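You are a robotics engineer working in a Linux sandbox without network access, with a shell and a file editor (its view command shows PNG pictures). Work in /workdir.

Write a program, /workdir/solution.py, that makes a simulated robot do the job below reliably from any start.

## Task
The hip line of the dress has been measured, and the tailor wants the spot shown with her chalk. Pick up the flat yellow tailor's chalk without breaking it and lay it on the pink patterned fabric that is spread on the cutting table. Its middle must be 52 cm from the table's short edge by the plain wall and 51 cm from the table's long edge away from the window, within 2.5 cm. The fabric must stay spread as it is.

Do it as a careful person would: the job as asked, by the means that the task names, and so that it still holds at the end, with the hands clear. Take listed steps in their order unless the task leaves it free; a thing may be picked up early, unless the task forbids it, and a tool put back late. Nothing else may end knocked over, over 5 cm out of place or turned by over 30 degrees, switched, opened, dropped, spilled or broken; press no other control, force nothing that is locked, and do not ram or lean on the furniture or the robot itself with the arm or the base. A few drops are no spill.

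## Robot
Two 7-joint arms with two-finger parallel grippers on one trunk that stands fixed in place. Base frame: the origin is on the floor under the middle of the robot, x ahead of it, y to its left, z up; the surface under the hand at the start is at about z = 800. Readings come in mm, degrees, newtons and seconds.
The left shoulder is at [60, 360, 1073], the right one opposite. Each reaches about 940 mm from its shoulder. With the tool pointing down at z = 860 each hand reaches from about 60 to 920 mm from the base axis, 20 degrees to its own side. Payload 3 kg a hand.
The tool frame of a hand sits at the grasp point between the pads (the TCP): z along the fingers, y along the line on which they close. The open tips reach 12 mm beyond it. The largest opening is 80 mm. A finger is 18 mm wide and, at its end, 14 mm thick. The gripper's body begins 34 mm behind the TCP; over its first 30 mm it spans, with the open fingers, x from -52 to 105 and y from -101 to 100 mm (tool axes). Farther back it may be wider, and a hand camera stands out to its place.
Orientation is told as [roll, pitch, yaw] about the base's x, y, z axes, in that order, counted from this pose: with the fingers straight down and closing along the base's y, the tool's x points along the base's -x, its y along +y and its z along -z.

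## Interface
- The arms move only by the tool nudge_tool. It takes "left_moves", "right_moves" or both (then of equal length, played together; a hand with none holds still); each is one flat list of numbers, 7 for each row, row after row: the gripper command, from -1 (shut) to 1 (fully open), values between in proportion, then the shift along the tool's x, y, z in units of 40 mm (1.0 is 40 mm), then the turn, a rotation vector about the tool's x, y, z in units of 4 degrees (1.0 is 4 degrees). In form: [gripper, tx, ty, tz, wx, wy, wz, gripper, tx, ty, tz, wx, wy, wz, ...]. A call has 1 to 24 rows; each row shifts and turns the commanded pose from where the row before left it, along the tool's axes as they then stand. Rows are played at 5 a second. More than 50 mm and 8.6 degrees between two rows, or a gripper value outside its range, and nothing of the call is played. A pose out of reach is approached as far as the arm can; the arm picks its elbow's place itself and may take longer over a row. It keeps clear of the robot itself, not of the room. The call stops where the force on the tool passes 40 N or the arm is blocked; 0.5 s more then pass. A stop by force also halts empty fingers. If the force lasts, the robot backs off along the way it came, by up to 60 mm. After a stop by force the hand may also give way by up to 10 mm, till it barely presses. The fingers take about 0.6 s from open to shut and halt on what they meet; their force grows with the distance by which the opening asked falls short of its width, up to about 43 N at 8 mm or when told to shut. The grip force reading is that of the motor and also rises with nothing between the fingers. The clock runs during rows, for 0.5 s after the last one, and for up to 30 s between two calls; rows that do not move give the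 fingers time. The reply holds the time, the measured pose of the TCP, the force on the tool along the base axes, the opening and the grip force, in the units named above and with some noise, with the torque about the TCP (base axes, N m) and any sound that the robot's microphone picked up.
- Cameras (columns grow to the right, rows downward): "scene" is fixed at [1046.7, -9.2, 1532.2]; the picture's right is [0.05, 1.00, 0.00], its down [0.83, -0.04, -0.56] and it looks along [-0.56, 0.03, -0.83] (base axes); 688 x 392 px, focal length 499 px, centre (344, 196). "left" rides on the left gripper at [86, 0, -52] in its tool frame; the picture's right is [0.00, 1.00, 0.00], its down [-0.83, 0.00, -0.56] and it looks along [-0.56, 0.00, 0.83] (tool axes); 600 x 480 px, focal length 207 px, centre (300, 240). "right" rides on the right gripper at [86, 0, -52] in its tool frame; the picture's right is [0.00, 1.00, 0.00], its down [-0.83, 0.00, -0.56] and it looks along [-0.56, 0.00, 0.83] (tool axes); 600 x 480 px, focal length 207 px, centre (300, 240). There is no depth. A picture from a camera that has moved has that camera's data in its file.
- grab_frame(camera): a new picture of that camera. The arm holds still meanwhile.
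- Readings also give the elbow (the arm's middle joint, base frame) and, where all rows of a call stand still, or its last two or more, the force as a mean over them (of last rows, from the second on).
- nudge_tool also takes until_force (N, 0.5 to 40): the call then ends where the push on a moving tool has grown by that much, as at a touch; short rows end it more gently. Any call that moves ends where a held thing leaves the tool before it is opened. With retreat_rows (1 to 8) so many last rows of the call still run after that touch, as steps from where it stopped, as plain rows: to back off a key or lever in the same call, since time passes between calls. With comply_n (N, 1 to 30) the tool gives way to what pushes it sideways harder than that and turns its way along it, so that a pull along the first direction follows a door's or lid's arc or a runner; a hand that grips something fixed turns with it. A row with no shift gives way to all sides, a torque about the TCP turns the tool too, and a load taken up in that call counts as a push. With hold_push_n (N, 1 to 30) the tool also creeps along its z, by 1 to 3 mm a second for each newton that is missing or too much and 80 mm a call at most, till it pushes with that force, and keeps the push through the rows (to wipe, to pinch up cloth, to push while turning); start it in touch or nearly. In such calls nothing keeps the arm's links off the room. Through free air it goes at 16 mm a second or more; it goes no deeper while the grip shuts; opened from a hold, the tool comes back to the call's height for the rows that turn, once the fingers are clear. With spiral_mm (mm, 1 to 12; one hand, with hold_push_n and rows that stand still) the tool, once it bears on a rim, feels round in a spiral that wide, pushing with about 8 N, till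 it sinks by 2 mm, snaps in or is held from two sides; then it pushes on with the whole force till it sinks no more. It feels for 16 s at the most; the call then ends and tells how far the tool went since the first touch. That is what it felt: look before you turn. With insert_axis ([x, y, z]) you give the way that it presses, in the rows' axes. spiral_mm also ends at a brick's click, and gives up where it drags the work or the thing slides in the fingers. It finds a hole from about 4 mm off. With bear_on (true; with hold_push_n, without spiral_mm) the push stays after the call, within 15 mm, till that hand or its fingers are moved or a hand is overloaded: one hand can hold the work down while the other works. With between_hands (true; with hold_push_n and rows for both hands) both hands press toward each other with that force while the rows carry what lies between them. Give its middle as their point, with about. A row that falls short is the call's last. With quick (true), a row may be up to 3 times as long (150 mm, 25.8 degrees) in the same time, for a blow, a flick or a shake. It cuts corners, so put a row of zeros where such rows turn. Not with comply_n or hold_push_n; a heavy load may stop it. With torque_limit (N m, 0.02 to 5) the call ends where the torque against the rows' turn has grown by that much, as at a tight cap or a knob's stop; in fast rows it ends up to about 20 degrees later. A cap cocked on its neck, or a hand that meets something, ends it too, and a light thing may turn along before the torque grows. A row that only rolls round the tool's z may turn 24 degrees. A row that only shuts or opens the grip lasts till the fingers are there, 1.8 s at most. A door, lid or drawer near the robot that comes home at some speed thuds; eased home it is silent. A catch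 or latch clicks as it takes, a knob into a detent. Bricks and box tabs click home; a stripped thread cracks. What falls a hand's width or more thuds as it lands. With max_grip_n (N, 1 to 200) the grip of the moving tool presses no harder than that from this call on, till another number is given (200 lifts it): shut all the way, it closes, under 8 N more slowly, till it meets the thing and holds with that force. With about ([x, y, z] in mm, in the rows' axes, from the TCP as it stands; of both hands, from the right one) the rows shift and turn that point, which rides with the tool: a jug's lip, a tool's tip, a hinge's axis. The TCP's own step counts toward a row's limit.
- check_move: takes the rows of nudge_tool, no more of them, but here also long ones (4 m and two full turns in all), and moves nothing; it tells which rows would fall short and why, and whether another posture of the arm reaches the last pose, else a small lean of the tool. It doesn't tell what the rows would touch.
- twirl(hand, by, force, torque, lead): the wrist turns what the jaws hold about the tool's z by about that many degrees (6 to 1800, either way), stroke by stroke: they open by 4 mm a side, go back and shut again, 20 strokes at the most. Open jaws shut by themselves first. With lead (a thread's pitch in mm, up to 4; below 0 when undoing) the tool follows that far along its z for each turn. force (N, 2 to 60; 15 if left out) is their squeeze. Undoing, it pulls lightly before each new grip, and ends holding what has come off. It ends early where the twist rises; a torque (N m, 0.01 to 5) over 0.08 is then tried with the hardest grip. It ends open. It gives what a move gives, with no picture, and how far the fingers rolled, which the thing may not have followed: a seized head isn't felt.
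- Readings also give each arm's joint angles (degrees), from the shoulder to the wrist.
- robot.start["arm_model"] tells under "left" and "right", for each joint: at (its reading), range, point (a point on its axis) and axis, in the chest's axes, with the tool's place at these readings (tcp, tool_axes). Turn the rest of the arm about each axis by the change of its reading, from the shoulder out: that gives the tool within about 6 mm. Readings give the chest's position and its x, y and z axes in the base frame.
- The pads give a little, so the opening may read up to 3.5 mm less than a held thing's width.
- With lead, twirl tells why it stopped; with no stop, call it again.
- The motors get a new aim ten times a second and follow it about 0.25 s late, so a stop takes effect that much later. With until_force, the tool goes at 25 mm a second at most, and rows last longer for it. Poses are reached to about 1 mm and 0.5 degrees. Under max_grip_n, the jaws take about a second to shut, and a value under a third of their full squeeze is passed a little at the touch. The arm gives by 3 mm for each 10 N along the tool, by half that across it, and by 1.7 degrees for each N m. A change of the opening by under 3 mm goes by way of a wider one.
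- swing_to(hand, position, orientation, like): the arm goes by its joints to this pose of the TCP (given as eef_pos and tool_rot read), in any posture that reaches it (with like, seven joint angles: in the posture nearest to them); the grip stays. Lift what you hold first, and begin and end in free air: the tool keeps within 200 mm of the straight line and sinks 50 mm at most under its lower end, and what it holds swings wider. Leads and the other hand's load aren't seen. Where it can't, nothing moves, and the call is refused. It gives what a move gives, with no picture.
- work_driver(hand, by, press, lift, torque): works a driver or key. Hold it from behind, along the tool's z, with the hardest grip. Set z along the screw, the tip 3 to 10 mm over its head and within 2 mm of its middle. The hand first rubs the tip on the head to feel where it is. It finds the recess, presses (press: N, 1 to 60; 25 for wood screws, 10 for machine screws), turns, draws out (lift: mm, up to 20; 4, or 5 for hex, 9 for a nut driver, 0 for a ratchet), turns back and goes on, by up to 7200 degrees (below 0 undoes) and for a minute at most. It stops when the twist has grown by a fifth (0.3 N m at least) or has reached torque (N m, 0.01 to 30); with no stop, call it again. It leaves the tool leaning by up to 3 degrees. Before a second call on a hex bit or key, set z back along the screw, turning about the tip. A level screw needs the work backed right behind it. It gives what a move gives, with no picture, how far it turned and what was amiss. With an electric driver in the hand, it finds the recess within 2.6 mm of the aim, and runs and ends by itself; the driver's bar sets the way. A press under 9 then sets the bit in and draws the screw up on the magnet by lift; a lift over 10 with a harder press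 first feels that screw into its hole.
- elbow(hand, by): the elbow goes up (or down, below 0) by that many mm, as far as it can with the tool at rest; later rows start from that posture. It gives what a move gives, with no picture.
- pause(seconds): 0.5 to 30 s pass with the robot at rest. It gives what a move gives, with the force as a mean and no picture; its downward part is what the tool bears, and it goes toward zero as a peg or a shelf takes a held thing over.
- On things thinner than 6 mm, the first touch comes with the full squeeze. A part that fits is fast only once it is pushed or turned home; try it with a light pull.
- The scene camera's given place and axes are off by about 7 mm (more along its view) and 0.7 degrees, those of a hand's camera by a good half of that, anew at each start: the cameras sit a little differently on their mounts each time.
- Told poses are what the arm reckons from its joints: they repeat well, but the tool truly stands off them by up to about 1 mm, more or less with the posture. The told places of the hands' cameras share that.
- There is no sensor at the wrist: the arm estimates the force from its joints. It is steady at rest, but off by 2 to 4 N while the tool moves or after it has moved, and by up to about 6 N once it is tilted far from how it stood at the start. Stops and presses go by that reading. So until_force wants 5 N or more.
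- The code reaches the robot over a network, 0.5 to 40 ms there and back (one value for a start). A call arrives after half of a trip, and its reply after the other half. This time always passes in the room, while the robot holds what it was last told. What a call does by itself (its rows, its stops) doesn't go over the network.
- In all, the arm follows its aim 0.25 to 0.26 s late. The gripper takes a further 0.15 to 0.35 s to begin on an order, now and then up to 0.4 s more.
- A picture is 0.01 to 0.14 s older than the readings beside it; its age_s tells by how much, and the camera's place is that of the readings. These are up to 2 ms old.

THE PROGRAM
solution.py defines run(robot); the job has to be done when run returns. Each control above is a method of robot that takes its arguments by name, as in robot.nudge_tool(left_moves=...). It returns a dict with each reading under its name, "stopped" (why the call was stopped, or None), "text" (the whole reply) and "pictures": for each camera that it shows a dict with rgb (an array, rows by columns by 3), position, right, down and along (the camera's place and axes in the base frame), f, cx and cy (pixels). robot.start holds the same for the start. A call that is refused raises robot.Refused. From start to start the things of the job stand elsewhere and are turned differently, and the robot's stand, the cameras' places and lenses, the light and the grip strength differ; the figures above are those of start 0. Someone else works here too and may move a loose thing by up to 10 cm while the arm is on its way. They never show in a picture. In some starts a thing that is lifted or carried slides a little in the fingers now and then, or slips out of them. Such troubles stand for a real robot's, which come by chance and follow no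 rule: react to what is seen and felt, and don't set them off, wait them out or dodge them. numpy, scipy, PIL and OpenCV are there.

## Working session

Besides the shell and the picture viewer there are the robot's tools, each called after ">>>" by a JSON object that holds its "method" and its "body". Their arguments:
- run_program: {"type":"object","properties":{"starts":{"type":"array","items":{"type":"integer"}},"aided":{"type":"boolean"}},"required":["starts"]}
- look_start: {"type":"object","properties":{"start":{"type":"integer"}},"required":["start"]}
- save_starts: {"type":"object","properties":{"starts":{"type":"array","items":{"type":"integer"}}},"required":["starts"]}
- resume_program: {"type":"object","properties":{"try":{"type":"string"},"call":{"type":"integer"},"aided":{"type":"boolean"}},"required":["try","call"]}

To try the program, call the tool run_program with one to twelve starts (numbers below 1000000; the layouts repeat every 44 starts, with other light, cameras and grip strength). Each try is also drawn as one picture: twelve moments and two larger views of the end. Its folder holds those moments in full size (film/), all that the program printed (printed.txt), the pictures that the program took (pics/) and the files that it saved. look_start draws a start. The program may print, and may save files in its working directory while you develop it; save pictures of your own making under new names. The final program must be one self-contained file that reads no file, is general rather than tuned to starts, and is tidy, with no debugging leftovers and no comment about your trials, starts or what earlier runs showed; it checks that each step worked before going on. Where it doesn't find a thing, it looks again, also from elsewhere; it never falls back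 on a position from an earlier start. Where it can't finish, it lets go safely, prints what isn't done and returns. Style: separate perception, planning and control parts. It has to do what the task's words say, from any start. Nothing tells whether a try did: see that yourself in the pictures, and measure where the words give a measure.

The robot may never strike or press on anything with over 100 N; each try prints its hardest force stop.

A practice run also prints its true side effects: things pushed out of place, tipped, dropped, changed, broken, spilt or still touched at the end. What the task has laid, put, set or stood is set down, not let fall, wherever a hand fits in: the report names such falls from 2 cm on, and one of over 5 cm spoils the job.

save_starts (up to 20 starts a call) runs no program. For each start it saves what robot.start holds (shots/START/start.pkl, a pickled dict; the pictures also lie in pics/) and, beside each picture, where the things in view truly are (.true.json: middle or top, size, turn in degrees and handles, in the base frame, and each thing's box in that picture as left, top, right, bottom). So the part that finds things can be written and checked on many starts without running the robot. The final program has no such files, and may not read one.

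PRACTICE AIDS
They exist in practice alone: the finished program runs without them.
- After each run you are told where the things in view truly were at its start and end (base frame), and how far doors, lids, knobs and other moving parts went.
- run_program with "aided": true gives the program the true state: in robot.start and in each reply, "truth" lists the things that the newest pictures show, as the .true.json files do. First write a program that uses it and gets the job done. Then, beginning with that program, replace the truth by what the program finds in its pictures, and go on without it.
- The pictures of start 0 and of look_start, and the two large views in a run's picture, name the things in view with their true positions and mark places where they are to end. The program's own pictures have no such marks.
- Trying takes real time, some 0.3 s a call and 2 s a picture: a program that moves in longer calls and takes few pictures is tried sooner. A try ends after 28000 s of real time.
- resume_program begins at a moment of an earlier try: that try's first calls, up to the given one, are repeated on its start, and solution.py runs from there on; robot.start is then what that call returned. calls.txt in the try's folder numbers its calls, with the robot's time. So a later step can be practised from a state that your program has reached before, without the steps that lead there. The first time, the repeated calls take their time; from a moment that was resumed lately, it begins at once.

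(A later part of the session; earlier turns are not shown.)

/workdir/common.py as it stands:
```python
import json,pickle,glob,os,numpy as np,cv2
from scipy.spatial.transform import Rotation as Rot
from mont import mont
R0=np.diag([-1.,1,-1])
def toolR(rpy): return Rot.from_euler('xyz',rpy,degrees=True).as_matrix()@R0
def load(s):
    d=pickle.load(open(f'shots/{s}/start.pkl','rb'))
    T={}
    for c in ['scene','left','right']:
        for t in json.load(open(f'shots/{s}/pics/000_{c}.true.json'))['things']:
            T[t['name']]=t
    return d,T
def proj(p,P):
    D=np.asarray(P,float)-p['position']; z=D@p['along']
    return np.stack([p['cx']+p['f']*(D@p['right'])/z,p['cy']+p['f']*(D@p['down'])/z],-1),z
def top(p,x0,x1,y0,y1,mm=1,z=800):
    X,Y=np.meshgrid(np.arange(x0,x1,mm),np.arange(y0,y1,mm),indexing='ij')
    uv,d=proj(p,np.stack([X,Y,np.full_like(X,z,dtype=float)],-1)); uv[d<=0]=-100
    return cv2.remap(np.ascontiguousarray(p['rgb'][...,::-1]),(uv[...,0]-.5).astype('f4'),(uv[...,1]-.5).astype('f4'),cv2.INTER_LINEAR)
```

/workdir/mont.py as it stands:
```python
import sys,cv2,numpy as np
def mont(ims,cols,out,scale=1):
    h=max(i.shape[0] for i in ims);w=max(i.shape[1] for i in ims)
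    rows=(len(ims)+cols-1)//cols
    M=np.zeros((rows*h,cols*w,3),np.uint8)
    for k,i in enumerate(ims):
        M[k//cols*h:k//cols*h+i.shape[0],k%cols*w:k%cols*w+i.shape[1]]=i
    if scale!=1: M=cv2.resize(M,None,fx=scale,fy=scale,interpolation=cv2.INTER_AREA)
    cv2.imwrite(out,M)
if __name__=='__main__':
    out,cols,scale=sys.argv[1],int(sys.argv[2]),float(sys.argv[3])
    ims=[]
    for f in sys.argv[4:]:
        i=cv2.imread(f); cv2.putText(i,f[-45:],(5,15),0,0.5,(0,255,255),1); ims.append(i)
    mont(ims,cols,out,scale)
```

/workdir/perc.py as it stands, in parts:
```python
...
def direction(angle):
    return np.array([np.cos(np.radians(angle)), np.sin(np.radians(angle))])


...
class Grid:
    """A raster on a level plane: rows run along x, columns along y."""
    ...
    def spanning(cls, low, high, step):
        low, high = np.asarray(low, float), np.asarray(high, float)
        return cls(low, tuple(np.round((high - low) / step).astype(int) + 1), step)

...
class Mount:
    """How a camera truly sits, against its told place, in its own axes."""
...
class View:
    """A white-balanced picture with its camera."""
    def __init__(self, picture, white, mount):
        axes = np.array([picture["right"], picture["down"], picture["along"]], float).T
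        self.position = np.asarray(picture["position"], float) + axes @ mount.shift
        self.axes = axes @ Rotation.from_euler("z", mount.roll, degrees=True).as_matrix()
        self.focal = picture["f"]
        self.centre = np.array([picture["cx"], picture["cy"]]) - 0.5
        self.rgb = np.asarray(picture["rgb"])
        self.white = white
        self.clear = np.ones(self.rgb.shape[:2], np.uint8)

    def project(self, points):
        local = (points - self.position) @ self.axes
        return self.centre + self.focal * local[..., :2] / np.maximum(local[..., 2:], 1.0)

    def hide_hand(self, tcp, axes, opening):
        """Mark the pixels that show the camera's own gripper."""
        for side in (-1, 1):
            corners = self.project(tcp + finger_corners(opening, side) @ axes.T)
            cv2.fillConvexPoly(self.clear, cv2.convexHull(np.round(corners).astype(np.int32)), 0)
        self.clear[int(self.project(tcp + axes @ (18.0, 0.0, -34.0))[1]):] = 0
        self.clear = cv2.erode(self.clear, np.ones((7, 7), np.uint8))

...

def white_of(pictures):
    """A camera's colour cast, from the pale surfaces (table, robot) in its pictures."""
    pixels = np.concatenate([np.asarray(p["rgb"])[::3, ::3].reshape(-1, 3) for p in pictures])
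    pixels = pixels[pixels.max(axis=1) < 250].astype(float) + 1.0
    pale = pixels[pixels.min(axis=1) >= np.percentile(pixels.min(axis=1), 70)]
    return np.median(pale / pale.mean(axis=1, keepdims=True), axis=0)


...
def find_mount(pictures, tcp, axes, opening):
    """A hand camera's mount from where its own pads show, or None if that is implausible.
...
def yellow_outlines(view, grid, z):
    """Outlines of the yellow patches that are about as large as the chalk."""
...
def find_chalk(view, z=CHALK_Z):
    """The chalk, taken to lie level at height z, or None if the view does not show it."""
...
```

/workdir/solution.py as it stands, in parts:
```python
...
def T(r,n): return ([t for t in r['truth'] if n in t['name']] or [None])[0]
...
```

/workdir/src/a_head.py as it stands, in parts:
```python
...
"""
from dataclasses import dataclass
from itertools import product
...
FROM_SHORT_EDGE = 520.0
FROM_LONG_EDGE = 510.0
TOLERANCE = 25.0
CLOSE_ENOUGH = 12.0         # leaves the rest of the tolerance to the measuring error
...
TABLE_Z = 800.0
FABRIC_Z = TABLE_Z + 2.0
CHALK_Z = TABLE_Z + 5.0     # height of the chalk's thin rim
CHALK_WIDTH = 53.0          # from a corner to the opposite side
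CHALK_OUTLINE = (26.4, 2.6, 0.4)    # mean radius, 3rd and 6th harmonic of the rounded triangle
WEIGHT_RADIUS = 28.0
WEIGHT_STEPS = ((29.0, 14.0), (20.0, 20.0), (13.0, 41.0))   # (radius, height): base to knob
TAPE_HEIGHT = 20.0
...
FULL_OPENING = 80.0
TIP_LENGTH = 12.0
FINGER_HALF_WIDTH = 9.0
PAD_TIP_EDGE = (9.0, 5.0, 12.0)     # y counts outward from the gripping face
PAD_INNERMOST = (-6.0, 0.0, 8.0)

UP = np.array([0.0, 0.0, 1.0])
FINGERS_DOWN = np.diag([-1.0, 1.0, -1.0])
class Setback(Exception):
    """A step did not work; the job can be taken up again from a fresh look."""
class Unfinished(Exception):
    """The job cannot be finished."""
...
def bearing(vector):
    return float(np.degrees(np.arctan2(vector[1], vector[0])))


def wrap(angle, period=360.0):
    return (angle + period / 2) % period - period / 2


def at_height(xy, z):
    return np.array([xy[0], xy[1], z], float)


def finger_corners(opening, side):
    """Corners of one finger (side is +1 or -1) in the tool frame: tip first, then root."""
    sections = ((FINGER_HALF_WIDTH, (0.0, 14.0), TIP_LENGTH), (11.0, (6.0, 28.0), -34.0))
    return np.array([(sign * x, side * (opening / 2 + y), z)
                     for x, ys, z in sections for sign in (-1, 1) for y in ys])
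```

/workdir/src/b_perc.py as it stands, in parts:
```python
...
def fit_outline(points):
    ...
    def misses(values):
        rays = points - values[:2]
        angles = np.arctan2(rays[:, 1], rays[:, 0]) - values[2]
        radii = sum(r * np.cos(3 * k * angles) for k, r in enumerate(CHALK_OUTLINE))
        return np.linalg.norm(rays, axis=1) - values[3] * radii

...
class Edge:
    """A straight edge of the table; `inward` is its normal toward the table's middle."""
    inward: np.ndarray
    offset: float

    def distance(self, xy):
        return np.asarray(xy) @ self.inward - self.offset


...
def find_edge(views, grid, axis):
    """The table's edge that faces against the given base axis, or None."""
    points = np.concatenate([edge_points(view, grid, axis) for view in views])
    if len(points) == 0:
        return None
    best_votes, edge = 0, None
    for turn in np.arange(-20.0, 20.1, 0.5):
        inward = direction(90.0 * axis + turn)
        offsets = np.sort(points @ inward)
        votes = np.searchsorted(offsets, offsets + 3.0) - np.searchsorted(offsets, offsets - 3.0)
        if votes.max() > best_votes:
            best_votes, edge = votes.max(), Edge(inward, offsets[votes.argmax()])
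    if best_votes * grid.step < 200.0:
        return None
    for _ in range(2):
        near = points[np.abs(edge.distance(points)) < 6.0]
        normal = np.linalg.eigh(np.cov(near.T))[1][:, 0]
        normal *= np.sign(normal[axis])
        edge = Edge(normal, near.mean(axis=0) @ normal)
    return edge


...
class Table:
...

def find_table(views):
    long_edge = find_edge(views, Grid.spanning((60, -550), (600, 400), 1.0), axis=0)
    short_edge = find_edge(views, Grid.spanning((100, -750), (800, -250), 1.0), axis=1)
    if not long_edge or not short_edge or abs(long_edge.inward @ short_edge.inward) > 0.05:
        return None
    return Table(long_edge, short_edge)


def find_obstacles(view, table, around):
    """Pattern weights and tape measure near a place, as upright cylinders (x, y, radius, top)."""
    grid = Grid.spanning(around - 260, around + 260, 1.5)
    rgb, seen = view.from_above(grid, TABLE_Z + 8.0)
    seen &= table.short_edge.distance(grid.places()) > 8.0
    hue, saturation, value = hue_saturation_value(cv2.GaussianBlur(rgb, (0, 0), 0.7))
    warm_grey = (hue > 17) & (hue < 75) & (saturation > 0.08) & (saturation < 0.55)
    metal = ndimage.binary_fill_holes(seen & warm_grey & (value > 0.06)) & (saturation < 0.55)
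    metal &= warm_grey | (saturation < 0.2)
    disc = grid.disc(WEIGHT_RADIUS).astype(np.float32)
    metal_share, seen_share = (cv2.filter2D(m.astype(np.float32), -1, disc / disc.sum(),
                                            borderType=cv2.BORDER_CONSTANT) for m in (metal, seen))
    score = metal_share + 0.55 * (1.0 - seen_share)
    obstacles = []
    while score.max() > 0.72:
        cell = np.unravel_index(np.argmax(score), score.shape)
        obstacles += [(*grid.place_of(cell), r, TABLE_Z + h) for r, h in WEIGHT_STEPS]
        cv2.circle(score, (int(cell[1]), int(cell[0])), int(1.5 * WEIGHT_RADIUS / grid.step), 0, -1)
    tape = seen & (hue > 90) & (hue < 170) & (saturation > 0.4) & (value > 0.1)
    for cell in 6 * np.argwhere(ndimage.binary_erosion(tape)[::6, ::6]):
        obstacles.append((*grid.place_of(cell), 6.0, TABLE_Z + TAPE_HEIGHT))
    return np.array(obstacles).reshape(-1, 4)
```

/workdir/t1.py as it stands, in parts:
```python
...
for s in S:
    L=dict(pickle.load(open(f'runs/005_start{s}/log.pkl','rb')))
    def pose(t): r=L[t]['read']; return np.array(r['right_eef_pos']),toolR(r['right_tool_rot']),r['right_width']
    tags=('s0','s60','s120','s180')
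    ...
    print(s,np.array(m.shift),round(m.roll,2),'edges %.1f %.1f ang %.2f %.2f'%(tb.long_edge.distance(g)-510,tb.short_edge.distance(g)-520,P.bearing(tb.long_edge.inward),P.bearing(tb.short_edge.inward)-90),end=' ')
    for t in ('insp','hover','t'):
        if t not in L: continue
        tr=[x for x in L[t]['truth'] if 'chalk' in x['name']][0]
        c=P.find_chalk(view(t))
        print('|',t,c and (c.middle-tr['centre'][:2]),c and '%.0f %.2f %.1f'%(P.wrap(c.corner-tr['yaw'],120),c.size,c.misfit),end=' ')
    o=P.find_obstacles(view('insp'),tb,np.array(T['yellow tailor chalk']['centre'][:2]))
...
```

```bash
cd /workdir; cat > t2.py <<'E'
from common import *
import perc as P,time
from scipy.optimize import least_squares
np.set_printoptions(precision=2,suppress=True,linewidth=200)
S=[0,2,3,4,5,7,8,9,10,13,16,18]
D=[];harm=[]
for s in S:
    L=dict(pickle.load(open(f'runs/005_start{s}/log.pkl','rb')))
    def pose(t): r=L[t]['read']; return np.array(r['right_eef_pos']),toolR(r['right_tool_rot']),r['right_width']
    tags=('s0','s60','s120','s180')
    pics=[L[t]['pictures']['right'] for t in tags]
    w=P.white_of(pics); m=P.find_mount(pics,*pose('s180'))
    def view(t): v=P.View(L[t]['pictures']['right'],w,m); v.hide_hand(*pose(t)); return v
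    tcp,ax,op=pose('s180'); v=view('s180')
    seen={sd:np.diag(v.project(tcp+((np.array([P.PAD_INNERMOST,P.PAD_TIP_EDGE])+(0,op/2,0))*(1,sd,1))@ax.T)) for sd in (-1,1)}
    obs=[]
    print(s,[ (toolR(L[t]['read']['right_tool_rot']).T@(L[t]['pictures']['right']['position']-pose(t)[0])).round(1).tolist() for t in ('s0','s180','insp','t') if t in L])
    for t in ('insp','hover','hover2','hover3','t'):
        if t not in L or 'read' not in L[t]: continue
        tr=[x for x in L[t]['truth'] if 'chalk' in x['name']][0]
        v=view(t);c=P.find_chalk(v)
        pts=list(P.yellow_outlines(v,P.Grid.spanning(c.middle-55,c.middle+55,.5),805))[0]
        r=pts-c.middle;a=np.arctan2(r[:,1],r[:,0])-np.radians(c.corner)
        harm.append(np.linalg.lstsq(np.c_[[np.cos(3*k*a) for k in range(4)]].T,np.linalg.norm(r,axis=1),rcond=None)[0])
        obs.append((L[t]['pictures']['right'],v.project(np.r_[c.middle,805]),tr,c.size/(v.position[2]-805)))
    D.append((pics[-1],pose('s180'),seen,obs))
print('harm',np.mean(harm,0),np.std(harm,0))
def res(k,show=False):
    out=[];M=[];sz=[]
    for pic,(tcp,ax,op),seen,obs in D:
        def f(x):
            v=P.View(pic,np.ones(3),P.Mount(x[:3],x[3]))
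            return np.concatenate([np.diag(v.project(tcp+((np.array([(-6,k[0],8),(k[1],5,12)])+(0,op/2,0))*(1,sd,1))@ax.T))-seen[sd] for sd in (-1,1)])
        x=least_squares(f,np.zeros(4)).x;M.append(x)
        e=[]
        for p,uv,tr,z in obs:
            v=P.View(p,np.ones(3),P.Mount(x[:3],x[3])); ray=v.axes@np.r_[(uv-v.centre)/v.focal,1]
            q=v.position+ray*(805-v.position[2])/ray[2]
            e+=list(q[:2]-tr['centre'][:2]+k[2]*P.direction(tr['yaw'])); sz.append(z*(v.position[2]-805))
        if show: print(np.round(e,1),np.round(sz[-len(obs):],3))
        out+=e
    if show: print(np.mean(M,0),np.std(M,0))
    return np.array(out)
k=least_squares(res,[0.1,9,2],diff_step=1e-2).x;print(k);print(res(k,True).std())
E
python3 t2.py
```

```text
0 [[85.8, 0.4, -52.4], [86.9, -0.2, -52.4], [87.2, -0.5, -52.3], [87.3, 0.1, -52.2]]
2 [[86.9, -0.2, -52.7], [86.1, 0.0, -52.7], [86.3, -0.3, -53.0], [86.0, -0.0, -52.8]]
3 [[85.8, -0.5, -52.7], [86.6, 0.2, -52.7], [86.5, 0.5, -52.6]]
4 [[86.9, 0.0, -52.4], [85.9, -0.2, -52.6], [86.2, -0.8, -52.5], [86.5, -0.4, -52.7]]
5 [[86.5, 0.8, -52.4], [86.5, -0.9, -52.4], [86.6, -0.6, -52.2], [86.7, -0.7, -52.6]]
7 [[86.1, -0.3, -52.5], [86.8, -0.0, -52.7], [86.8, 0.6, -52.4], [87.1, 0.8, -52.4]]
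8 [[86.6, -0.2, -52.7], [85.7, 0.4, -52.2], [86.0, 0.1, -52.6]]
9 [[86.9, 0.6, -52.4], [86.4, -0.5, -52.4], [86.5, -0.7, -52.6]]
10 [[85.8, -0.2, -52.7], [87.1, 0.1, -52.6], [87.4, 0.3, -52.4]]
13 [[86.2, 0.4, -52.5], [86.7, -0.3, -52.8], [87.1, -0.2, -52.3], [87.0, -0.3, -52.3]]
16 [[86.9, -0.0, -52.8], [85.9, 0.2, -52.5], [86.2, 0.4, -52.5], [86.0, 0.1, -53.0]]
18 [[87.0, 0.2, -52.6], [86.1, -0.0, -52.3], [86.1, -0.1, -52.7]]
harm [27.37  2.58  0.06  0.02] [0.36 0.13 0.09 0.06]
[-0.96  5.27  2.89]
[-0.3  1.2 -0.3  0.6 -0.8  0.2 -0.3  0.1  0.   0.7] [1.07 1.05 1.03 1.02 1.03]
[-0.8  0.6 -0.6  0.4 -0.4  0.4 -0.7  0.2 -0.3  0.2] [1.03 1.03 1.02 1.02 1.02]
[-0.6 -1. ] [1.04]
[ 0.4  0.2  0.8 -1.2  0.2 -1.3  0.6 -0.5 -0.5 -0.4] [1.02 1.02 1.02 1.01 1.01]
[ 0.4  0.3  0.2  0.3  0.1  0.2  0.2 -0.4 -0.  -0. ] [1.04 1.04 1.02 1.02 1.01]
[1.2 0.  1.1 0.5 0.9 0.1 1.  0.  1.  0. ] [1.01 1.   1.   0.99 0.99]
[-0.2  1. ] [1.04]
[0.  0.6] [1.02]
[1.  1.3] [1.01]
[-0.6 -0.9 -0.4 -0.5 -0.2 -0.8 -0.  -0.3  0.2 -0.6] [1.02 1.03 1.01 1.01 1.  ]
[-0.7  1.  -0.6  0.7 -0.2  0.8 -0.2  1.  -0.2  0.9] [1.02 1.02 1.01 1.01 1.01]
[-0.8  0.1] [1.02]
[ 1.99 -0.11  0.07  0.21] [2.95 2.09 4.79 0.23]
0.6105290048760894
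```

```bash
cd /workdir; python3 - <<'E'
import re
p='src/a_head.py';s=open(p).read()
s=s.replace("CHALK_OUTLINE = (26.4, 2.6, 0.4)    # mean radius, 3rd and 6th harmonic of the rounded triangle\n","CHALK_RADIUS = 27.1         # mean radius of its outline, a rounded triangle\nCHALK_LOBE = 2.55           # how far the corners stand out from that radius\n")
s=s.replace("PAD_TIP_EDGE = (9.0, 5.0, 12.0)     # y counts outward from the gripping face\nPAD_INNERMOST = (-6.0, 0.0, 8.0)","PAD_TIP_EDGE = (5.3, 5.0, 12.0)     # points on a pad's silhouette in the hand camera;\nPAD_INNERMOST = (-6.0, -1.0, 8.0)   # y counts outward from the gripping face")
s=s.replace("((29.0, 14.0), (20.0, 20.0), (13.0, 41.0))   # (radius, height): base to knob","((29.0, 19.0), (13.0, 41.0))     # (radius, height) of its base and its knob")
s=s.replace('''UP = np.array''','''# Handling
READY_OPENING = 66.0
HOLD_OPENING = 46.0         # fingers that miss the rim stop here and cannot ride over the chalk
GRIP_FORCE = 7.5
TOUCH_FORCE = 4.0
GUARD_FORCE = 7.0
LEANS = (0.0, 5.0, 10.0, 13.0, 16.0, 20.0, 24.0, 28.0, 32.0, 36.0, 40.0)
LIFTS = (32.0, 48.0)        # the higher one clears the pattern weights
HOVER_Z = TABLE_Z + 80.0
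LOOK_Z = TABLE_Z + 125.0
SURVEY_Z = TABLE_Z + 170.0
PARK_Z = TABLE_Z + 240.0
ATTEMPTS = 12

UP = np.array''')
open(p,'w').write(s)
p='src/b_perc.py';s=open(p).read()
s=s.replace("sum(r * np.cos(3 * k * angles) for k, r in enumerate(CHALK_OUTLINE))","CHALK_RADIUS + CHALK_LOBE * np.cos(3 * angles)")
s=s.replace("TABLE_Z + 8.0","TABLE_Z + 12.0")
open(p,'w').write(s)
E
cat > src/c_plan.py <<'E'
# ----------------------------------------------------------------------------- planning

@dataclass
class Pose:
    """A tool pose whose fingers close along a level line.

    `heading` is the bearing of the hand's camera side, counted on without wrapping as the
    wrist turns. `lean` swings the fingertips toward that side, which lengthens the reach.
    """
    position: np.ndarray
    heading: float
    lean: float = 0.0

    @property
    def axes(self):
        turn = Rotation.from_euler("yz", [self.lean, self.heading + 180.0], degrees=True)
        return turn.as_matrix() @ FINGERS_DOWN

    @property
    def tip_depth(self):
        """How far the fingers' lowest edge lies below the TCP."""
        return direction(self.lean) @ (TIP_LENGTH, FINGER_HALF_WIDTH)

    @property
    def pinch(self):
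        """Where, seen from above, the pads best cover a rim just over their lowest edge."""
        lowest_edge = direction(self.lean) @ (-FINGER_HALF_WIDTH, TIP_LENGTH)
        ahead = min(0.0, lowest_edge + np.interp(self.lean, (0.0, 10.0, 30.0), (9.0, 5.0, 1.5)))
        return self.position[:2] + max(ahead, lowest_edge) * direction(self.heading)

    def shifted(self, shift):
        return Pose(self.position + shift, self.heading, self.lean)

    def at(self, z):
        return Pose(at_height(self.position, z), self.heading, self.lean)

    def pinching(self, xy):
        return self.shifted(at_height(xy - self.pinch, 0.0))

    def path_to(self, end, step, turn):
        """Evenly spaced poses after this one, up to and with `end`."""
        shift, swing, tilt = end.position - self.position, end.heading - self.heading, end.lean - self.lean
        count = int(np.ceil(max(np.linalg.norm(shift) / step, np.hypot(swing, tilt) / turn, 1)))
        return [Pose(self.position + t * shift, self.heading + t * swing, self.lean + t * tilt)
                for t in np.linspace(0.0, 1.0, count + 1)[1:]]


def low_pose(xy, heading, lean):
    """The pose that pinches at a place with the fingertips down at the fabric."""
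    pose = Pose(at_height(xy, 0.0), heading, lean)
    return pose.at(FABRIC_Z + pose.tip_depth).pinching(xy)


class Reach:
    """What one arm can reach without stretching straight."""

    def __init__(self, start, name):
        model = start["arm_model"][name]
        joints, along = np.array(model["point"]), np.array(model["axis"][6])
        self.side = 1 if name == "left" else -1
        self.shoulder = start["chest position"] + joints[0] @ np.array(start["chest axes"])
        self.arm = np.linalg.norm(joints[3] - joints[1]) + np.linalg.norm(joints[5] - joints[3])
        hand = np.array(model["tcp"]) - joints[5]
        self.hand_length = abs(hand @ along)
        self.wrist_offset = np.linalg.norm(np.cross(hand, along))

    def spare(self, pose):
        """By how much the wrist could still move away from the shoulder."""
        along = pose.axes[:, 2]
        span = pose.position - self.hand_length * along - self.shoulder
        across = np.linalg.norm(np.cross(span, along)) - self.wrist_offset
        return self.arm - np.hypot(span @ along, across)

    def distance(self, xy):
        return np.linalg.norm(xy - self.shoulder[:2])

    def outward(self, xy):
        return bearing(xy - self.shoulder[:2])


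def goal_on(table):
    edges = (table.long_edge, table.short_edge)
    return np.linalg.solve([edge.inward for edge in edges],
                           [edges[0].offset + FROM_LONG_EDGE, edges[1].offset + FROM_SHORT_EDGE])


def off_the_wall(xy, table):
    """The nearest place at which the hand can turn round without coming near the wall."""
    return xy + max(0.0, 150.0 - table.short_edge.distance(xy)) * table.short_edge.inward


def look_pose(reach, table, xy, z=LOOK_Z):
    """A pose whose camera looks down on a place, with the fingers out of its way."""
    heading = reach.outward(xy)
    distance = np.clip(reach.distance(xy) - 80.0, 450.0, reach.arm + 130.0)
    place = off_the_wall(reach.shoulder[:2] + distance * direction(heading), table)
    return Pose(at_height(place, z), heading, 25.0)


def hand_points():
    """Points on the outside of the ready hand, in the tool frame."""
    def slab(x_low, x_high, half_y, z):
        xs = np.linspace(x_low, x_high, int((x_high - x_low) / 8) + 2)
        ys = np.linspace(-half_y, half_y, int(half_y / 4) + 2)
        return [(x, y, z) for x in xs for y in ys]

    body = slab(-22, 22, 102, -34) + slab(-29, 29, 104, -46) + slab(-32, 32, 104, -64)
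    mounts = slab(-52, -22, 22, -34) + slab(65, 105, 22, -34)
    wrist = [(*(70.0 * direction(a)), z) for a in range(0, 360, 30) for z in (-130, -240)]
    fingers = []
    for side in (-1, 1):
        corners = finger_corners(READY_OPENING, side).reshape(2, 2, 2, 3)
        fingers += list(ndimage.zoom(corners, (5, 2.5, 1.5, 1), order=1).reshape(-1, 3))
    return np.array(body + mounts + wrist + fingers)


HAND_POINTS = hand_points()


def clearance(pose, table, obstacles, carrying=False):
    """The least gap that the hand, and the chalk in it, leave to the obstacles and the wall."""
    points = pose.position + HAND_POINTS @ pose.axes.T
    if carrying:
        rim = [at_height(pose.pinch + r * direction(a), pose.position[2] - pose.tip_depth - 1.0)
               for a in range(0, 360, 30) for r in (10.0, CHALK_RADIUS + CHALK_LOBE)]
        points = np.vstack([points, rim])
    to_wall = table.short_edge.distance(points[:, :2]).min() + 10.0
    beside = np.linalg.norm(points[:, None, :2] - obstacles[:, :2], axis=2) - obstacles[:, 2]
    above = points[:, None, 2] - obstacles[:, 3]
    return np.maximum(beside, above).min(initial=to_wall)


@dataclass
class Transfer:
    """One pick and lay. The lean is the same at both ends, so the chalk comes down level."""
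    pick: Pose
    lay: Pose
    lift: float


def lay_pose(reach, goal, lean):
    """The pose that lays the chalk on the goal, or as close before it as this lean reaches."""
    heading = reach.outward(goal)
    pose = low_pose(goal, heading, lean)
    while reach.spare(pose) < 8.0:
        pose = pose.shifted(at_height(-2.0 * direction(heading), 0.0))
    return pose


def plan_transfers(reach, table, chalk, obstacles, goal):
    """Clear ways to bring the chalk to the goal, or else near it, the best first.

    The best grip goes from a corner to the middle of the opposite side, with upright
    fingers; across its tapering sides the chalk would be squeezed out.
    """
    outward = reach.outward(chalk.middle)
    square = outward + wrap(chalk.corner + 90.0 - outward, 60.0)
    lays = {lean: lay_pose(reach, goal, lean) for lean in LEANS}
    options = []
    for sixths, skew, lean in product(range(6), (0.0, -7.0, 7.0, -14.0, 14.0), LEANS):
        pick = low_pose(chalk.middle, square + reach.side * 60.0 * sixths + skew, lean)
        wrist_turn = reach.side * (pick.heading - outward)
        spare = reach.spare(pick)
        if not -18.0 < wrist_turn < 285.0 or spare < 3.0 or (lean > 0 and wrist_turn > 80.0):
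            continue
        gap = clearance(pick, table, obstacles)
        if gap < 0.5:
            continue
        short = np.linalg.norm(lays[lean].pinch - goal)
        cost = (lean + lean ** 2 / 40.0 + 1.5 * abs(skew) + 0.06 * abs(wrist_turn)
                + 0.6 * max(0.0, 10.0 - gap) ** 2 + 2.0 * max(0.0, 9.0 - spare)
                + (45.0 + 0.05 * short if short > 4.5 else short))
        options.append((cost, pick))
    for _, pick in sorted(options, key=lambda option: option[0]):
        lay = lays[pick.lean]
        for lift in LIFTS:
            way = pick.shifted(lift * UP).path_to(lay.shifted(lift * UP), 15.0, 10.0)
            if all(clearance(pose, table, obstacles, carrying=True) > 4.0 for pose in way):
                yield Transfer(pick, lay, lift)
                break


def grip_line(chalk, heading):
    """The middle of the line between the two points at which the pads will meet the chalk."""
    angles = np.arange(360.0)
    rim = (CHALK_RADIUS + CHALK_LOBE * np.cos(3 * np.radians(angles - chalk.corner))) * direction(angles)
    across = direction(heading + 90.0) @ rim
    return chalk.middle + (rim[:, across.argmin()] + rim[:, across.argmax()]) / 2


def better_arm(reaches, current, chalk, goal):
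    """The arm that has to stretch less; the one at work goes on unless it is clearly worse."""
    def stretch(name):
        reach = reaches[name]
        to_chalk = reach.distance(chalk.middle)
        too_far = max(0.0, to_chalk - reach.arm - 125.0)
        return max(to_chalk, reach.distance(goal)) + 5.0 * too_far + 30.0 * (name != current)

    return min(reaches, key=stretch)


E
cat > src/d_ctl.py <<'E'
# ------------------------------------------------------------------------------ control

class Hand:
    """One arm with its gripper and its camera."""
    ROWS_A_CALL = 24
    ROW_SECONDS = 0.2

    def __init__(self, robot, name):
        self.robot, self.name = robot, name
        self.reach = Reach(robot.start, name)
        self.readings = robot.start
        self.heading = 180.0 * self.reach.side
        self.opening = FULL_OPENING
        self.white = self.mount = None

    def read(self, what):
        return np.array(self.readings[f"{self.name}_{what}"], float)

    @property
    def axes(self):
        return Rotation.from_euler("xyz", self.read("tool_rot"), degrees=True).as_matrix() @ FINGERS_DOWN

    @property
    def pose(self):
        camera_side = self.axes[:, 0]
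        return Pose(self.read("eef_pos"), self.heading + wrap(bearing(camera_side) - self.heading),
                    float(np.degrees(np.arcsin(-camera_side[2]))))

    @property
    def geometry(self):
        return self.read("eef_pos"), self.axes, float(self.read("width"))

    def holds_chalk(self):
        return CHALK_WIDTH - 4.0 < self.read("width") < CHALK_WIDTH + 4.5

    def _row(self, shift=np.zeros(3), turn=np.zeros(3)):
        return [float(v) for v in (2 * self.opening / FULL_OPENING - 1, *shift / 40.0, *turn / 4.0)]

    def _rows(self, poses):
        position, axes, rows = self.read("eef_pos"), self.axes, []
        for pose in poses:
            turn = Rotation.from_matrix(axes.T @ pose.axes).as_rotvec(degrees=True)
            rows.append(self._row(axes.T @ (pose.position - position), turn))
            position, axes = pose.position, pose.axes
        return rows

    def _play(self, rows, **options):
        """Play rows; returns why they were stopped, or None."""
        for first in range(0, len(rows), self.ROWS_A_CALL):
            moves = {f"{self.name}_moves": sum(rows[first:first + self.ROWS_A_CALL], [])}
            try:
                self.readings = self.robot.nudge_tool(**moves, **options)
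            except self.robot.Refused as refusal:
                raise Setback(f"a move was refused: {refusal}") from refusal
            self.heading = self.pose.heading
            if self.readings["stopped"]:
                return self.readings["stopped"]
        return None

    def can_follow(self, poses):
        path = [self.pose]
        for pose in poses:
            path += path[-1].path_to(pose, 120.0, 60.0)
        rows = self._rows(path[1:self.ROWS_A_CALL + 1])
        try:
            reply = self.robot.check_move(**{f"{self.name}_moves": sum(rows, [])})
        except self.robot.Refused:
            return False
        return "fall short" not in reply["text"]

    def move(self, pose, speed=170.0):
        """Go to a pose through free air."""
        path = self.pose.path_to(pose, speed * self.ROW_SECONDS, 7.0)
        stopped = self._play(self._rows(path) + [self._row()])
        if stopped or np.linalg.norm(self.pose.position - pose.position) > 8.0:
            raise Setback(stopped or f"the {self.name} hand fell short of its aim")

    def shift(self, shift, speed, **options):
        """Shift without turning; returns why it was stopped, or None."""
        count = int(np.ceil(max(np.linalg.norm(shift) / (speed * self.ROW_SECONDS), 1)))
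        return self._play([self._row(self.axes.T @ shift / count)] * count, **options)

    def lower(self, z, speed, force):
        """Go down to a height; returns True if the hand came to bear on something before.

        The force reading drifts in motion, so a stop counts only if it comes again at once.
        """
        stopped_before = False
        for _ in range(8):
            before = self.pose.position[2]
            if before - z < 0.3 or not self.shift((z - before) * UP, speed, until_force=force):
                return False
            if stopped_before and before - self.pose.position[2] < 0.7:
                return True
            if self.opening == HOLD_OPENING and not self.holds_chalk():
                raise Setback("the chalk slipped out of the fingers")
            stopped_before, speed = True, min(speed, 5.0)
        return True

    def set_opening(self, opening):
        self.opening = opening
        return self._play([self._row()] * 2, max_grip_n=GRIP_FORCE)

    def picture(self):
        return self.robot.grab_frame(camera=self.name)["pictures"][self.name]

    def view_of(self, picture, geometry):
        view = View(picture, self.white, self.mount)
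        view.hide_hand(*geometry)
        return view

    def look(self):
        return self.view_of(self.picture(), self.geometry)


class Job:
    """The steps of the job, each checked before the next."""
    SURVEY_PLACES = ((430.0, 230.0), (370.0, 200.0), (500.0, 180.0))    # y: to the hand's own side
    PARK_PLACE = (400.0, 400.0)

    def __init__(self, robot):
        self.robot = robot
        self.hands = {name: Hand(robot, name) for name in ("right", "left")}
        self.hand = self.hands["right"]
        self.table = self.goal = None
        self.grip_z = None      # the TCP's height when the held chalk rests on the fabric

    def do(self):
        self.park(self.hands["left"])
        views = self.measure_table()
        sightings = (find_chalk(view) for view in views)
        place = next((chalk.middle for chalk in sightings if chalk), None)
        laid = False
        for attempt in range(ATTEMPTS + 1):
            try:
                chalk, view = self.locate_chalk(place)
                place = chalk.middle
                off = np.linalg.norm(place - self.goal)
                if laid and off < (CLOSE_ENOUGH if attempt < ATTEMPTS else TOLERANCE):
                    print(f"The chalk lies on the fabric, {off:.0f} mm from the measured spot.")
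                    return
                if attempt == ATTEMPTS or self.change_hands(chalk):
                    continue
                transfer = self.choose_transfer(chalk, view)
                laid = False
                self.pick_up(transfer, chalk)
                place = transfer.lay.pinch
                self.lay_down(transfer)
                laid = True
            except Setback as setback:
                print(f"Looking again: {setback}")
                if self.grip_z is not None:
                    place = self.hand.pose.pinch
                self.let_go()
        raise Unfinished("the chalk is not on its spot after repeated attempts")

    def park(self, hand):
        place = np.array(self.PARK_PLACE) * (1, hand.reach.side)
        if self.table:
            place = off_the_wall(place, self.table)
        hand.move(Pose(at_height(place, PARK_Z), hand.reach.side * max(abs(hand.heading), 20.0)))

    def survey(self):
        """Turn the hand round over the table, at one place after another.

        This calibrates its camera; after each place all views so far are handed out.
        """
        hand, shots = self.hand, []
        headings = hand.reach.side * np.array([180.0, 120.0, 60.0, 0.0])
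        for x, y in self.SURVEY_PLACES:
            for heading in headings:
                hand.move(Pose(np.array([x, hand.reach.side * y, SURVEY_Z]), heading))
                shots.append((hand.picture(), hand.geometry))
            headings = headings[::-1]
            pictures = [picture for picture, _ in shots]
            hand.white, hand.mount = white_of(pictures), find_mount(pictures, *hand.geometry)
            if hand.mount:
                yield [hand.view_of(*shot) for shot in shots]

    def measure_table(self):
        for views in self.survey():
            self.table = find_table(views)
            if self.table:
                self.goal = goal_on(self.table)
                print(f"The spot is at x = {self.goal[0]:.0f}, y = {self.goal[1]:.0f} mm.")
                return views
        raise Unfinished("the table's edges could not be measured")

    def change_hands(self, chalk):
        """Let the other arm take over if it reaches better; returns whether it did."""
        reaches = {name: hand.reach for name, hand in self.hands.items()}
        name = better_arm(reaches, self.hand.name, chalk, self.goal)
        if name == self.hand.name:
            return False
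        self.park(self.hand)
        self.hand = self.hands[name]
        return True

    def places_to_look(self, expected):
        """(place, height) to look for the chalk from, the likeliest first."""
        if expected is not None:
            yield expected, LOOK_Z
        for x, y in ((-50, -250), (-50, 0), (120, -250), (120, 0), (-220, -250), (-50, 200)):
            picture = self.robot.grab_frame(camera="scene")["pictures"]["scene"]
            chalk = find_chalk(View(picture, white_of([picture]), Mount()))
            if chalk:
                yield chalk.middle, LOOK_Z
            yield self.goal + (x, y), PARK_Z

    def locate_chalk(self, expected):
        """The chalk, as seen from close above, and that view."""
        if self.hand.mount is None and next(self.survey(), None) is None:
            raise Unfinished(f"the {self.hand.name} hand's camera could not be calibrated")
        for place, z in self.places_to_look(expected):
            for _ in range(3):
                self.hand.move(look_pose(self.hand.reach, self.table, place, z))
                view = self.hand.look()
                chalk = find_chalk(view)
                if chalk is None:
                    break
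                if z == LOOK_Z and np.linalg.norm(chalk.middle - place) < 35.0:
                    return chalk, view
                place, z = chalk.middle, LOOK_Z
        raise Unfinished("the chalk is nowhere to be seen")

    def choose_transfer(self, chalk, view):
        obstacles = find_obstacles(view, self.table, chalk.middle)
        for transfer in plan_transfers(self.hand.reach, self.table, chalk, obstacles, self.goal):
            pick, lay, lift = transfer.pick, transfer.lay, transfer.lift * UP
            if self.hand.can_follow([pick.at(HOVER_Z), pick, pick.shifted(lift), lay.shifted(lift), lay]):
                return transfer
        raise Setback("no clear grip on the chalk is in reach")

    def aim_at(self, pick, planned_for):
        """The pick pose, corrected by a new look; a setback if the chalk no longer lies as it did."""
        chalk = find_chalk(self.hand.look())
        if (chalk is None or np.linalg.norm(chalk.middle - planned_for.middle) > 8.0
                or abs(wrap(chalk.corner - planned_for.corner, 120.0)) > 9.0):
            raise Setback("the chalk is not where it was")
        return pick.pinching(grip_line(chalk, pick.heading))

    def straddle(self, pick, chalk):
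        """Bring the open fingers down on both sides of the chalk, to just above the fabric."""
        hand = self.hand
        if hand.opening != READY_OPENING:
            hand.set_opening(READY_OPENING)
        if self.table.short_edge.distance(pick.pinch) < 150.0:
            hand.move(pick.pinching(off_the_wall(pick.pinch, self.table)).at(HOVER_Z))
        hand.move(pick.at(HOVER_Z))
        for height in (16.0, 4.0):
            pick = self.aim_at(pick, chalk)
            hand.shift(at_height(pick.pinch - hand.pose.pinch, 0.0), 20.0)
            if hand.lower(pick.position[2] + height, 14.0, GUARD_FORCE):
                raise Setback("the hand met something on its way down")
        touched = hand.lower(pick.position[2] - 7.0, 2.5, TOUCH_FORCE)
        if not touched or hand.pose.position[2] > pick.position[2] + 2.2:
            raise Setback("the fingertips did not come down on the fabric")
        hand.shift(0.8 * UP, 5.0)
        off = self.aim_at(pick, chalk).pinch - hand.pose.pinch
        if abs(off @ direction(pick.heading)) > 3.0 or np.linalg.norm(off) > 5.0:
            raise Setback("the fingers are off the chalk's middle")

    def pick_up(self, transfer, chalk):
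        hand = self.hand
        self.straddle(transfer.pick, chalk)
        self.grip_z = hand.pose.position[2]
        if hand.set_opening(HOLD_OPENING) or not hand.holds_chalk():
            raise Setback("the fingers did not get hold of the chalk")
        hand.shift(transfer.lift * UP, 30.0)
        self.held_chalk()

    def held_chalk(self):
        """Where the chalk is in the hand; a setback if it is not both felt and seen there."""
        hand = self.hand
        if not hand.holds_chalk():
            raise Setback("the chalk slipped out of the fingers")
        chalk = find_chalk(hand.look(), CHALK_Z + hand.pose.position[2] - self.grip_z)
        if chalk is None or np.linalg.norm(chalk.middle - hand.pose.pinch) > 14.0:
            raise Setback("the chalk does not sit well in the fingers")
        return chalk

    def lay_down(self, transfer):
        hand = self.hand
        hand.move(transfer.lay.at(self.grip_z + transfer.lift), speed=90.0)
        hand.shift(at_height(transfer.lay.pinch - self.held_chalk().middle, 0.0), 20.0)
        self.ease_down()
        self.let_go()

    def ease_down(self):
        """Lower the held chalk till it just meets the fabric, without pressing it in."""
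        hand = self.hand
        for height, speed, force in ((7.0, 20.0, GUARD_FORCE), (0.8, 4.0, TOUCH_FORCE)):
            if not hand.holds_chalk() or hand.lower(self.grip_z + height, speed, force):
                break
        if not hand.holds_chalk():
            raise Setback("the chalk slipped out of the fingers")

    def let_go(self):
        """Set down what is still held, open the fingers and rise clear of everything."""
        hand = self.hand
        if hand.opening == HOLD_OPENING:
            if hand.holds_chalk() and hand.pose.position[2] > self.grip_z + 4.0:
                with suppress(Setback):
                    self.ease_down()
            hand.set_opening(READY_OPENING)
        self.grip_z = None
        if hand.pose.position[2] < LOOK_Z - 20.0:
            hand.shift((LOOK_Z - 20.0 - hand.pose.position[2]) * UP, 70.0)


def run(robot):
    job = Job(robot)
    try:
        job.do()
    except (Setback, Unfinished) as reason:
        with suppress(Setback):
            job.let_go()
        print(f"Not done: the chalk has not been laid on its spot ({reason}).")
E
sed -i 's/^from dataclasses import dataclass/from contextlib import suppress\nfrom dataclasses import dataclass/' src/a_head.py
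cat > src/z_debug.py <<'E'

_run=run
def run(robot):
    import pickle,time
    log=[];txt=open('trace.txt','w')
    class W:
        start=robot.start; Refused=robot.Refused
        def __getattr__(s,n):
            def f(**k):
                r=getattr(robot,n)(**k); log.append((n,k,r))
                h='left' if 'left_moves' in k else 'right'
                T={t['name']:t for t in r.get('truth',[])}; c=T.get('yellow tailor chalk'); fb=T.get('pink wax print fabric')
                if n=='nudge_tool':
                    print(len(log),r['t'],h[0],len(k[h+'_moves'])//7,k.get('until_force',''),r[h+'_eef_pos'],r[h+'_tool_rot'],'F',r[h+'_wrist_force'],'w',r[h+'_width'],r[h+'_grip_force'],(r['stopped'] or '')[11:70].replace('(right hand): the force on the tool',''),r.get('sound',''),file=txt,flush=True)
                else: print(len(log),n,r['text'][:150],c and (c['centre'],c['yaw'],c['tilt']),fb and fb['top_z'],file=txt,flush=True)
                return r
            return f
    try: EXTRA(W())
    finally: pickle.dump((robot.start,log),open('log.pkl','wb'))
EXTRA=_run
E
cat > build.sh <<'E'
cat src/a_head.py src/b_perc.py src/c_plan.py src/d_ctl.py > perc.py
cat perc.py "$@" > solution.py
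E
sh build.sh src/z_debug.py
sed -i "s/if t not in L: continue/if t not in L or 'read' not in L[t]: continue/; s/(c.middle-tr\['centre'\]\[:2\])/(c.middle-tr['centre'][:2]+2.9*P.direction(tr['yaw']))/; s/('insp','hover','t')/('insp',)/" t1.py
cat >> t1.py <<'E'
    reach={n:P.Reach(d,n) for n in ('right','left')}
    n=P.better_arm(reach,'right',c,P.goal_on(tb)); t0=time.time()
    tr=next(P.plan_transfers(reach[n],tb,c,o,P.goal_on(tb)))
    print('    ',n,'head %.0f skew %.0f lean %.0f gap %.1f'%(tr.pick.heading,P.wrap(tr.pick.heading-c.corner-90,60),tr.pick.lean,P.clearance(tr.pick,tb,o)),tr.lay.pinch,tr.lift,'%.1fs %.1fs'%(time.time()-t0,t1),[bool(P.find_chalk(view(t))) for t in tags])
E
python3 t1.py; python3 -c "
from common import *
import perc as P
for s in range(20):
    d,T=load(s);p=d['pictures']['scene'];c=P.find_chalk(P.View(p,P.white_of([p]),P.Mount()))
    print(s,c and (c.middle-T['yellow tailor chalk']['centre'][:2]).round(),end='; ')
"
```

```text
0 [-0.1  0.7 -0.1] 0.05 edges -2.2 5.1 ang -0.24 -0.90 Traceback (most recent call last):
  File "/workdir/t1.py", line 19, in <module>
    c=P.find_chalk(view(t))
  File "/workdir/perc.py", line 251, in find_chalk
    rough = best_in(Grid.spanning((200, -650), (1150, 600), 2.0))
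  File "/workdir/perc.py", line 247, in best_in
    fits = [fit_outline(points) for points in yellow_outlines(view, grid, z)]
                                              ~~~~~~~~~~~~~~~^^^^^^^^^^^^^^^
  File "/workdir/perc.py", line 239, in yellow_outlines
    share = cv2.contourArea(contour) * grid.step ** 2 / (np.pi * CHALK_OUTLINE[0] ** 2)
                                                                 ^^^^^^^^^^^^^
NameError: name 'CHALK_OUTLINE' is not defined
Traceback (most recent call last):
  File "<string>", line 5, in <module>
    d,T=load(s);p=d['pictures']['scene'];c=P.find_chalk(P.View(p,P.white_of([p]),P.Mount()))
                                           ~~~~~~~~~~~~^^^^^^^^^^^^^^^^^^^^^^^^^^^^^^^^^^^^^
  File "/workdir/perc.py", line 251, in find_chalk
    rough = best_in(Grid.spanning((200, -650), (1150, 600), 2.0))
  File "/workdir/perc.py", line 247, in best_in
    fits = [fit_outline(points) for points in yellow_outlines(view, grid, z)]
                                              ~~~~~~~~~~~~~~~^^^^^^^^^^^^^^^
  File "/workdir/perc.py", line 239, in yellow_outlines
    share = cv2.contourArea(contour) * grid.step ** 2 / (np.pi * CHALK_OUTLINE[0] ** 2)
                                                                 ^^^^^^^^^^^^^
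NameError: name 'CHALK_OUTLINE' is not defined
```

```bash
cd /workdir; sed -i 's/CHALK_OUTLINE\[0\]/CHALK_RADIUS/' src/b_perc.py; sh build.sh src/z_debug.py; python3 t1.py; python3 -c "
from common import *
import perc as P
for s in range(20):
    d,T=load(s);p=d['pictures']['scene'];c=P.find_chalk(P.View(p,P.white_of([p]),P.Mount()))
    print(s,c and (c.middle-T['yellow tailor chalk']['centre'][:2]).round(),end='; ')
"
```

```text
0 [-0.1  0.7 -0.1] 0.05 edges -2.2 5.1 ang -0.24 -0.90 | insp [-0.3  1.2] 1 1.04 0.4 
    W [] 0
     right head -12 skew 0 lean 5 gap 333.7 [692.2  44.8] 32.0 0.0s 0.5s [False, False, False, False]
2 [ 0.7 -2.1 -5.5] -0.04 edges 0.8 5.3 ang 0.03 -0.54 | insp [-0.8  0.6] -0 1.00 0.4 
    W [] 0
     right head 24 skew 0 lean 20 gap 282.8 [739.2  -5.3] 32.0 0.0s 0.5s [True, True, False, False]
3 [ 1.1  3.1 -6.2] -0.05 edges -0.2 0.1 ang 0.04 0.13 | insp [-0.7 -1.1] 3 1.01 0.5 
    W [[758.0, -398.0], [650.0, -411.0], [630.0, -328.0]] 127
     right head -60 skew 0 lean 0 gap 7.0 [740.2  49.9] 32.0 0.6s 0.4s [True, True, False, False]
4 [-0.1 -2.8  8.4] 0.21 edges 2.6 -2.9 ang 0.22 0.85 | insp [0.4 0.2] 1 0.99 0.2 
    W [] 49
     right head 2 skew 0 lean 5 gap 119.0 [737.4  52.9] 32.0 0.2s 0.4s [True, False, False, False]
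5 [6.2 2.1 4.7] 0.17 edges 0.5 2.3 ang -0.10 -0.14 | insp [0.3 0.3] 0 1.01 0.3 
    W [[760.0, -396.0]] 29
     right head -19 skew 0 lean 0 gap 98.6 [689.5  47.7] 32.0 0.1s 0.4s [True, False, False, False]
7 [ 7.9 -2.5  5.1] 0.43 edges -1.3 3.1 ang -0.17 -0.32 | insp [1. 0.] 1 0.99 0.6 
    W [] 31
     left head -24 skew 0 lean 0 gap 33.9 [741.3  46.9] 32.0 0.2s 0.4s [True, True, True, False]
8 [-0.4  0.4  5.6] 0.45 edges 3.3 3.4 ang 0.10 -0.05 | insp [-0.3  1. ] 0 1.02 0.3 
    W [[758.0, -400.0], [626.0, -330.0], [649.0, -412.0]] 28
     right head -61 skew 7 lean 20 gap 12.1 [786.7  46.6] 32.0 0.1s 0.4s [False, False, False, False]
9 [ 2.1  0.  -0.4] -0.12 edges 1.5 0.5 ang 0.24 0.19 | insp [-0.1  0.5] -0 1.00 0.5 
    W [[760.0, -398.0], [632.0, -330.0], [652.0, -412.0]] 40
     right head 17 skew 0 lean 0 gap 23.0 [738.5  49.5] 32.0 0.3s 0.4s [True, True, False, False]
10 [-2.9  3.7 -4.4] 0.66 edges -2.3 8.4 ang -0.12 -1.55 | insp [1.  1.3] -1 0.99 0.5 
    W [[760.0, -396.0], [632.0, -329.0], [654.0, -407.0]] 17
     right head 4 skew -0 lean 0 gap 7.0 [742.3  -8.5] 32.0 0.1s 0.5s [True, True, False, False]
13 [ 2.7 -1.7 -4.5] 0.48 edges 0.7 0.9 ang -0.11 0.05 | insp [-0.6 -0.9] 0 0.99 0.2 
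    W [] 23
     right head 36 skew 0 lean 16 gap 101.7 [789.3  49.1] 32.0 0.1s 0.4s [True, False, False, False]
16 [ 5.1 -1.5  2.6] 0.2 edges 0.8 5.5 ang 0.07 -0.48 | insp [-0.7  1.1] 1 0.99 0.6 
    W [[629.0, -325.0]] 91
     right head -4 skew 0 lean 0 gap 28.0 [766.4   6.7] 32.0 0.5s 0.5s [True, False, False, False]
18 [ 1.5 -0.7 -3.2] 0.14 edges 1.6 1.5 ang 0.02 0.15 | insp [-0.8  0. ] -1 0.99 0.5 
    W [[757.0, -396.0], [649.0, -412.0], [630.0, -330.0]] 94
     right head -62 skew 0 lean 5 gap 26.0 [788.4  -1.5] 32.0 0.5s 0.4s [True, True, True, False]
0 [ 0. -8.]; 1 [-3. -1.]; 2 [-2. 20.]; 3 [-4. -3.]; 4 [-5.  1.]; 5 [ 7. -4.]; 6 [  3. -16.]; 7 [ -8. -15.]; 8 [-18.  10.]; 9 [-15.  14.]; 10 [  1. -14.]; 11 [-10.   3.]; 12 [-26. -30.]; 13 [ 6. -4.]; 14 [-5. -7.]; 15 [-6.  6.]; 16 [  3. -13.]; 17 [ -9. -14.]; 18 [ 13. -26.]; 19 [  8. -29.]; 
```

```bash
cd /workdir; python3 - <<'E'
p='src/b_perc.py';s=open(p).read()
s=s.replace('''    """A straight edge of the table; `inward` is its normal toward the table's middle."""
    inward: np.ndarray
    offset: float

    def distance(self, xy):
        return np.asarray(xy) @ self.inward - self.offset
''','''    """A straight edge of the table: a point on it, and its normal toward the table's middle."""
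    point: np.ndarray
    inward: np.ndarray

    def distance(self, xy):
        return (xy - self.point) @ self.inward
''')
s=s.replace("Edge(inward, offsets[votes.argmax()])","Edge(offsets[votes.argmax()] * inward, inward)")
s=s.replace('''        normal *= np.sign(normal[axis])
        edge = Edge(normal, near.mean(axis=0) @ normal)
''','''        edge = Edge(near.mean(axis=0), normal * np.sign(normal[axis]))
''')
s=s.replace('''def find_table(views):
''','''def find_table(views):
    """Both edges, or None. They are square, and the longer one tells their direction best."""
''')
s=s.replace("    return Table(long_edge, short_edge)","    return Table(long_edge, Edge(short_edge.point, direction(bearing(long_edge.inward) + 90.0)))")
open(p,'w').write(s)
p='src/c_plan.py';s=open(p).read()
s=s.replace('''    edges = (table.long_edge, table.short_edge)
    return np.linalg.solve([edge.inward for edge in edges],
                           [edges[0].offset + FROM_LONG_EDGE, edges[1].offset + FROM_SHORT_EDGE])
''','''    measures = ((table.long_edge, FROM_LONG_EDGE), (table.short_edge, FROM_SHORT_EDGE))
    return sum((edge.point @ edge.inward + length) * edge.inward for edge, length in measures)
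''')
s=s.replace("-18.0 < wrist_turn","-14.0 < wrist_turn")
open(p,'w').write(s)
E
sh build.sh src/z_debug.py; python3 t1.py | grep -o "edges [-0-9. ]*" | tr '\n' ' '
```

```text
edges -2.2 1.9  edges 0.8 2.0  edges -0.2 0.7  edges 2.6 0.8  edges 0.5 2.1  edges -1.3 2.2  edges 3.3 2.5  edges 1.5 0.2  edges -2.3 0.5  edges 0.7 1.8  edges 0.8 1.8  edges 1.6 2.3  
```

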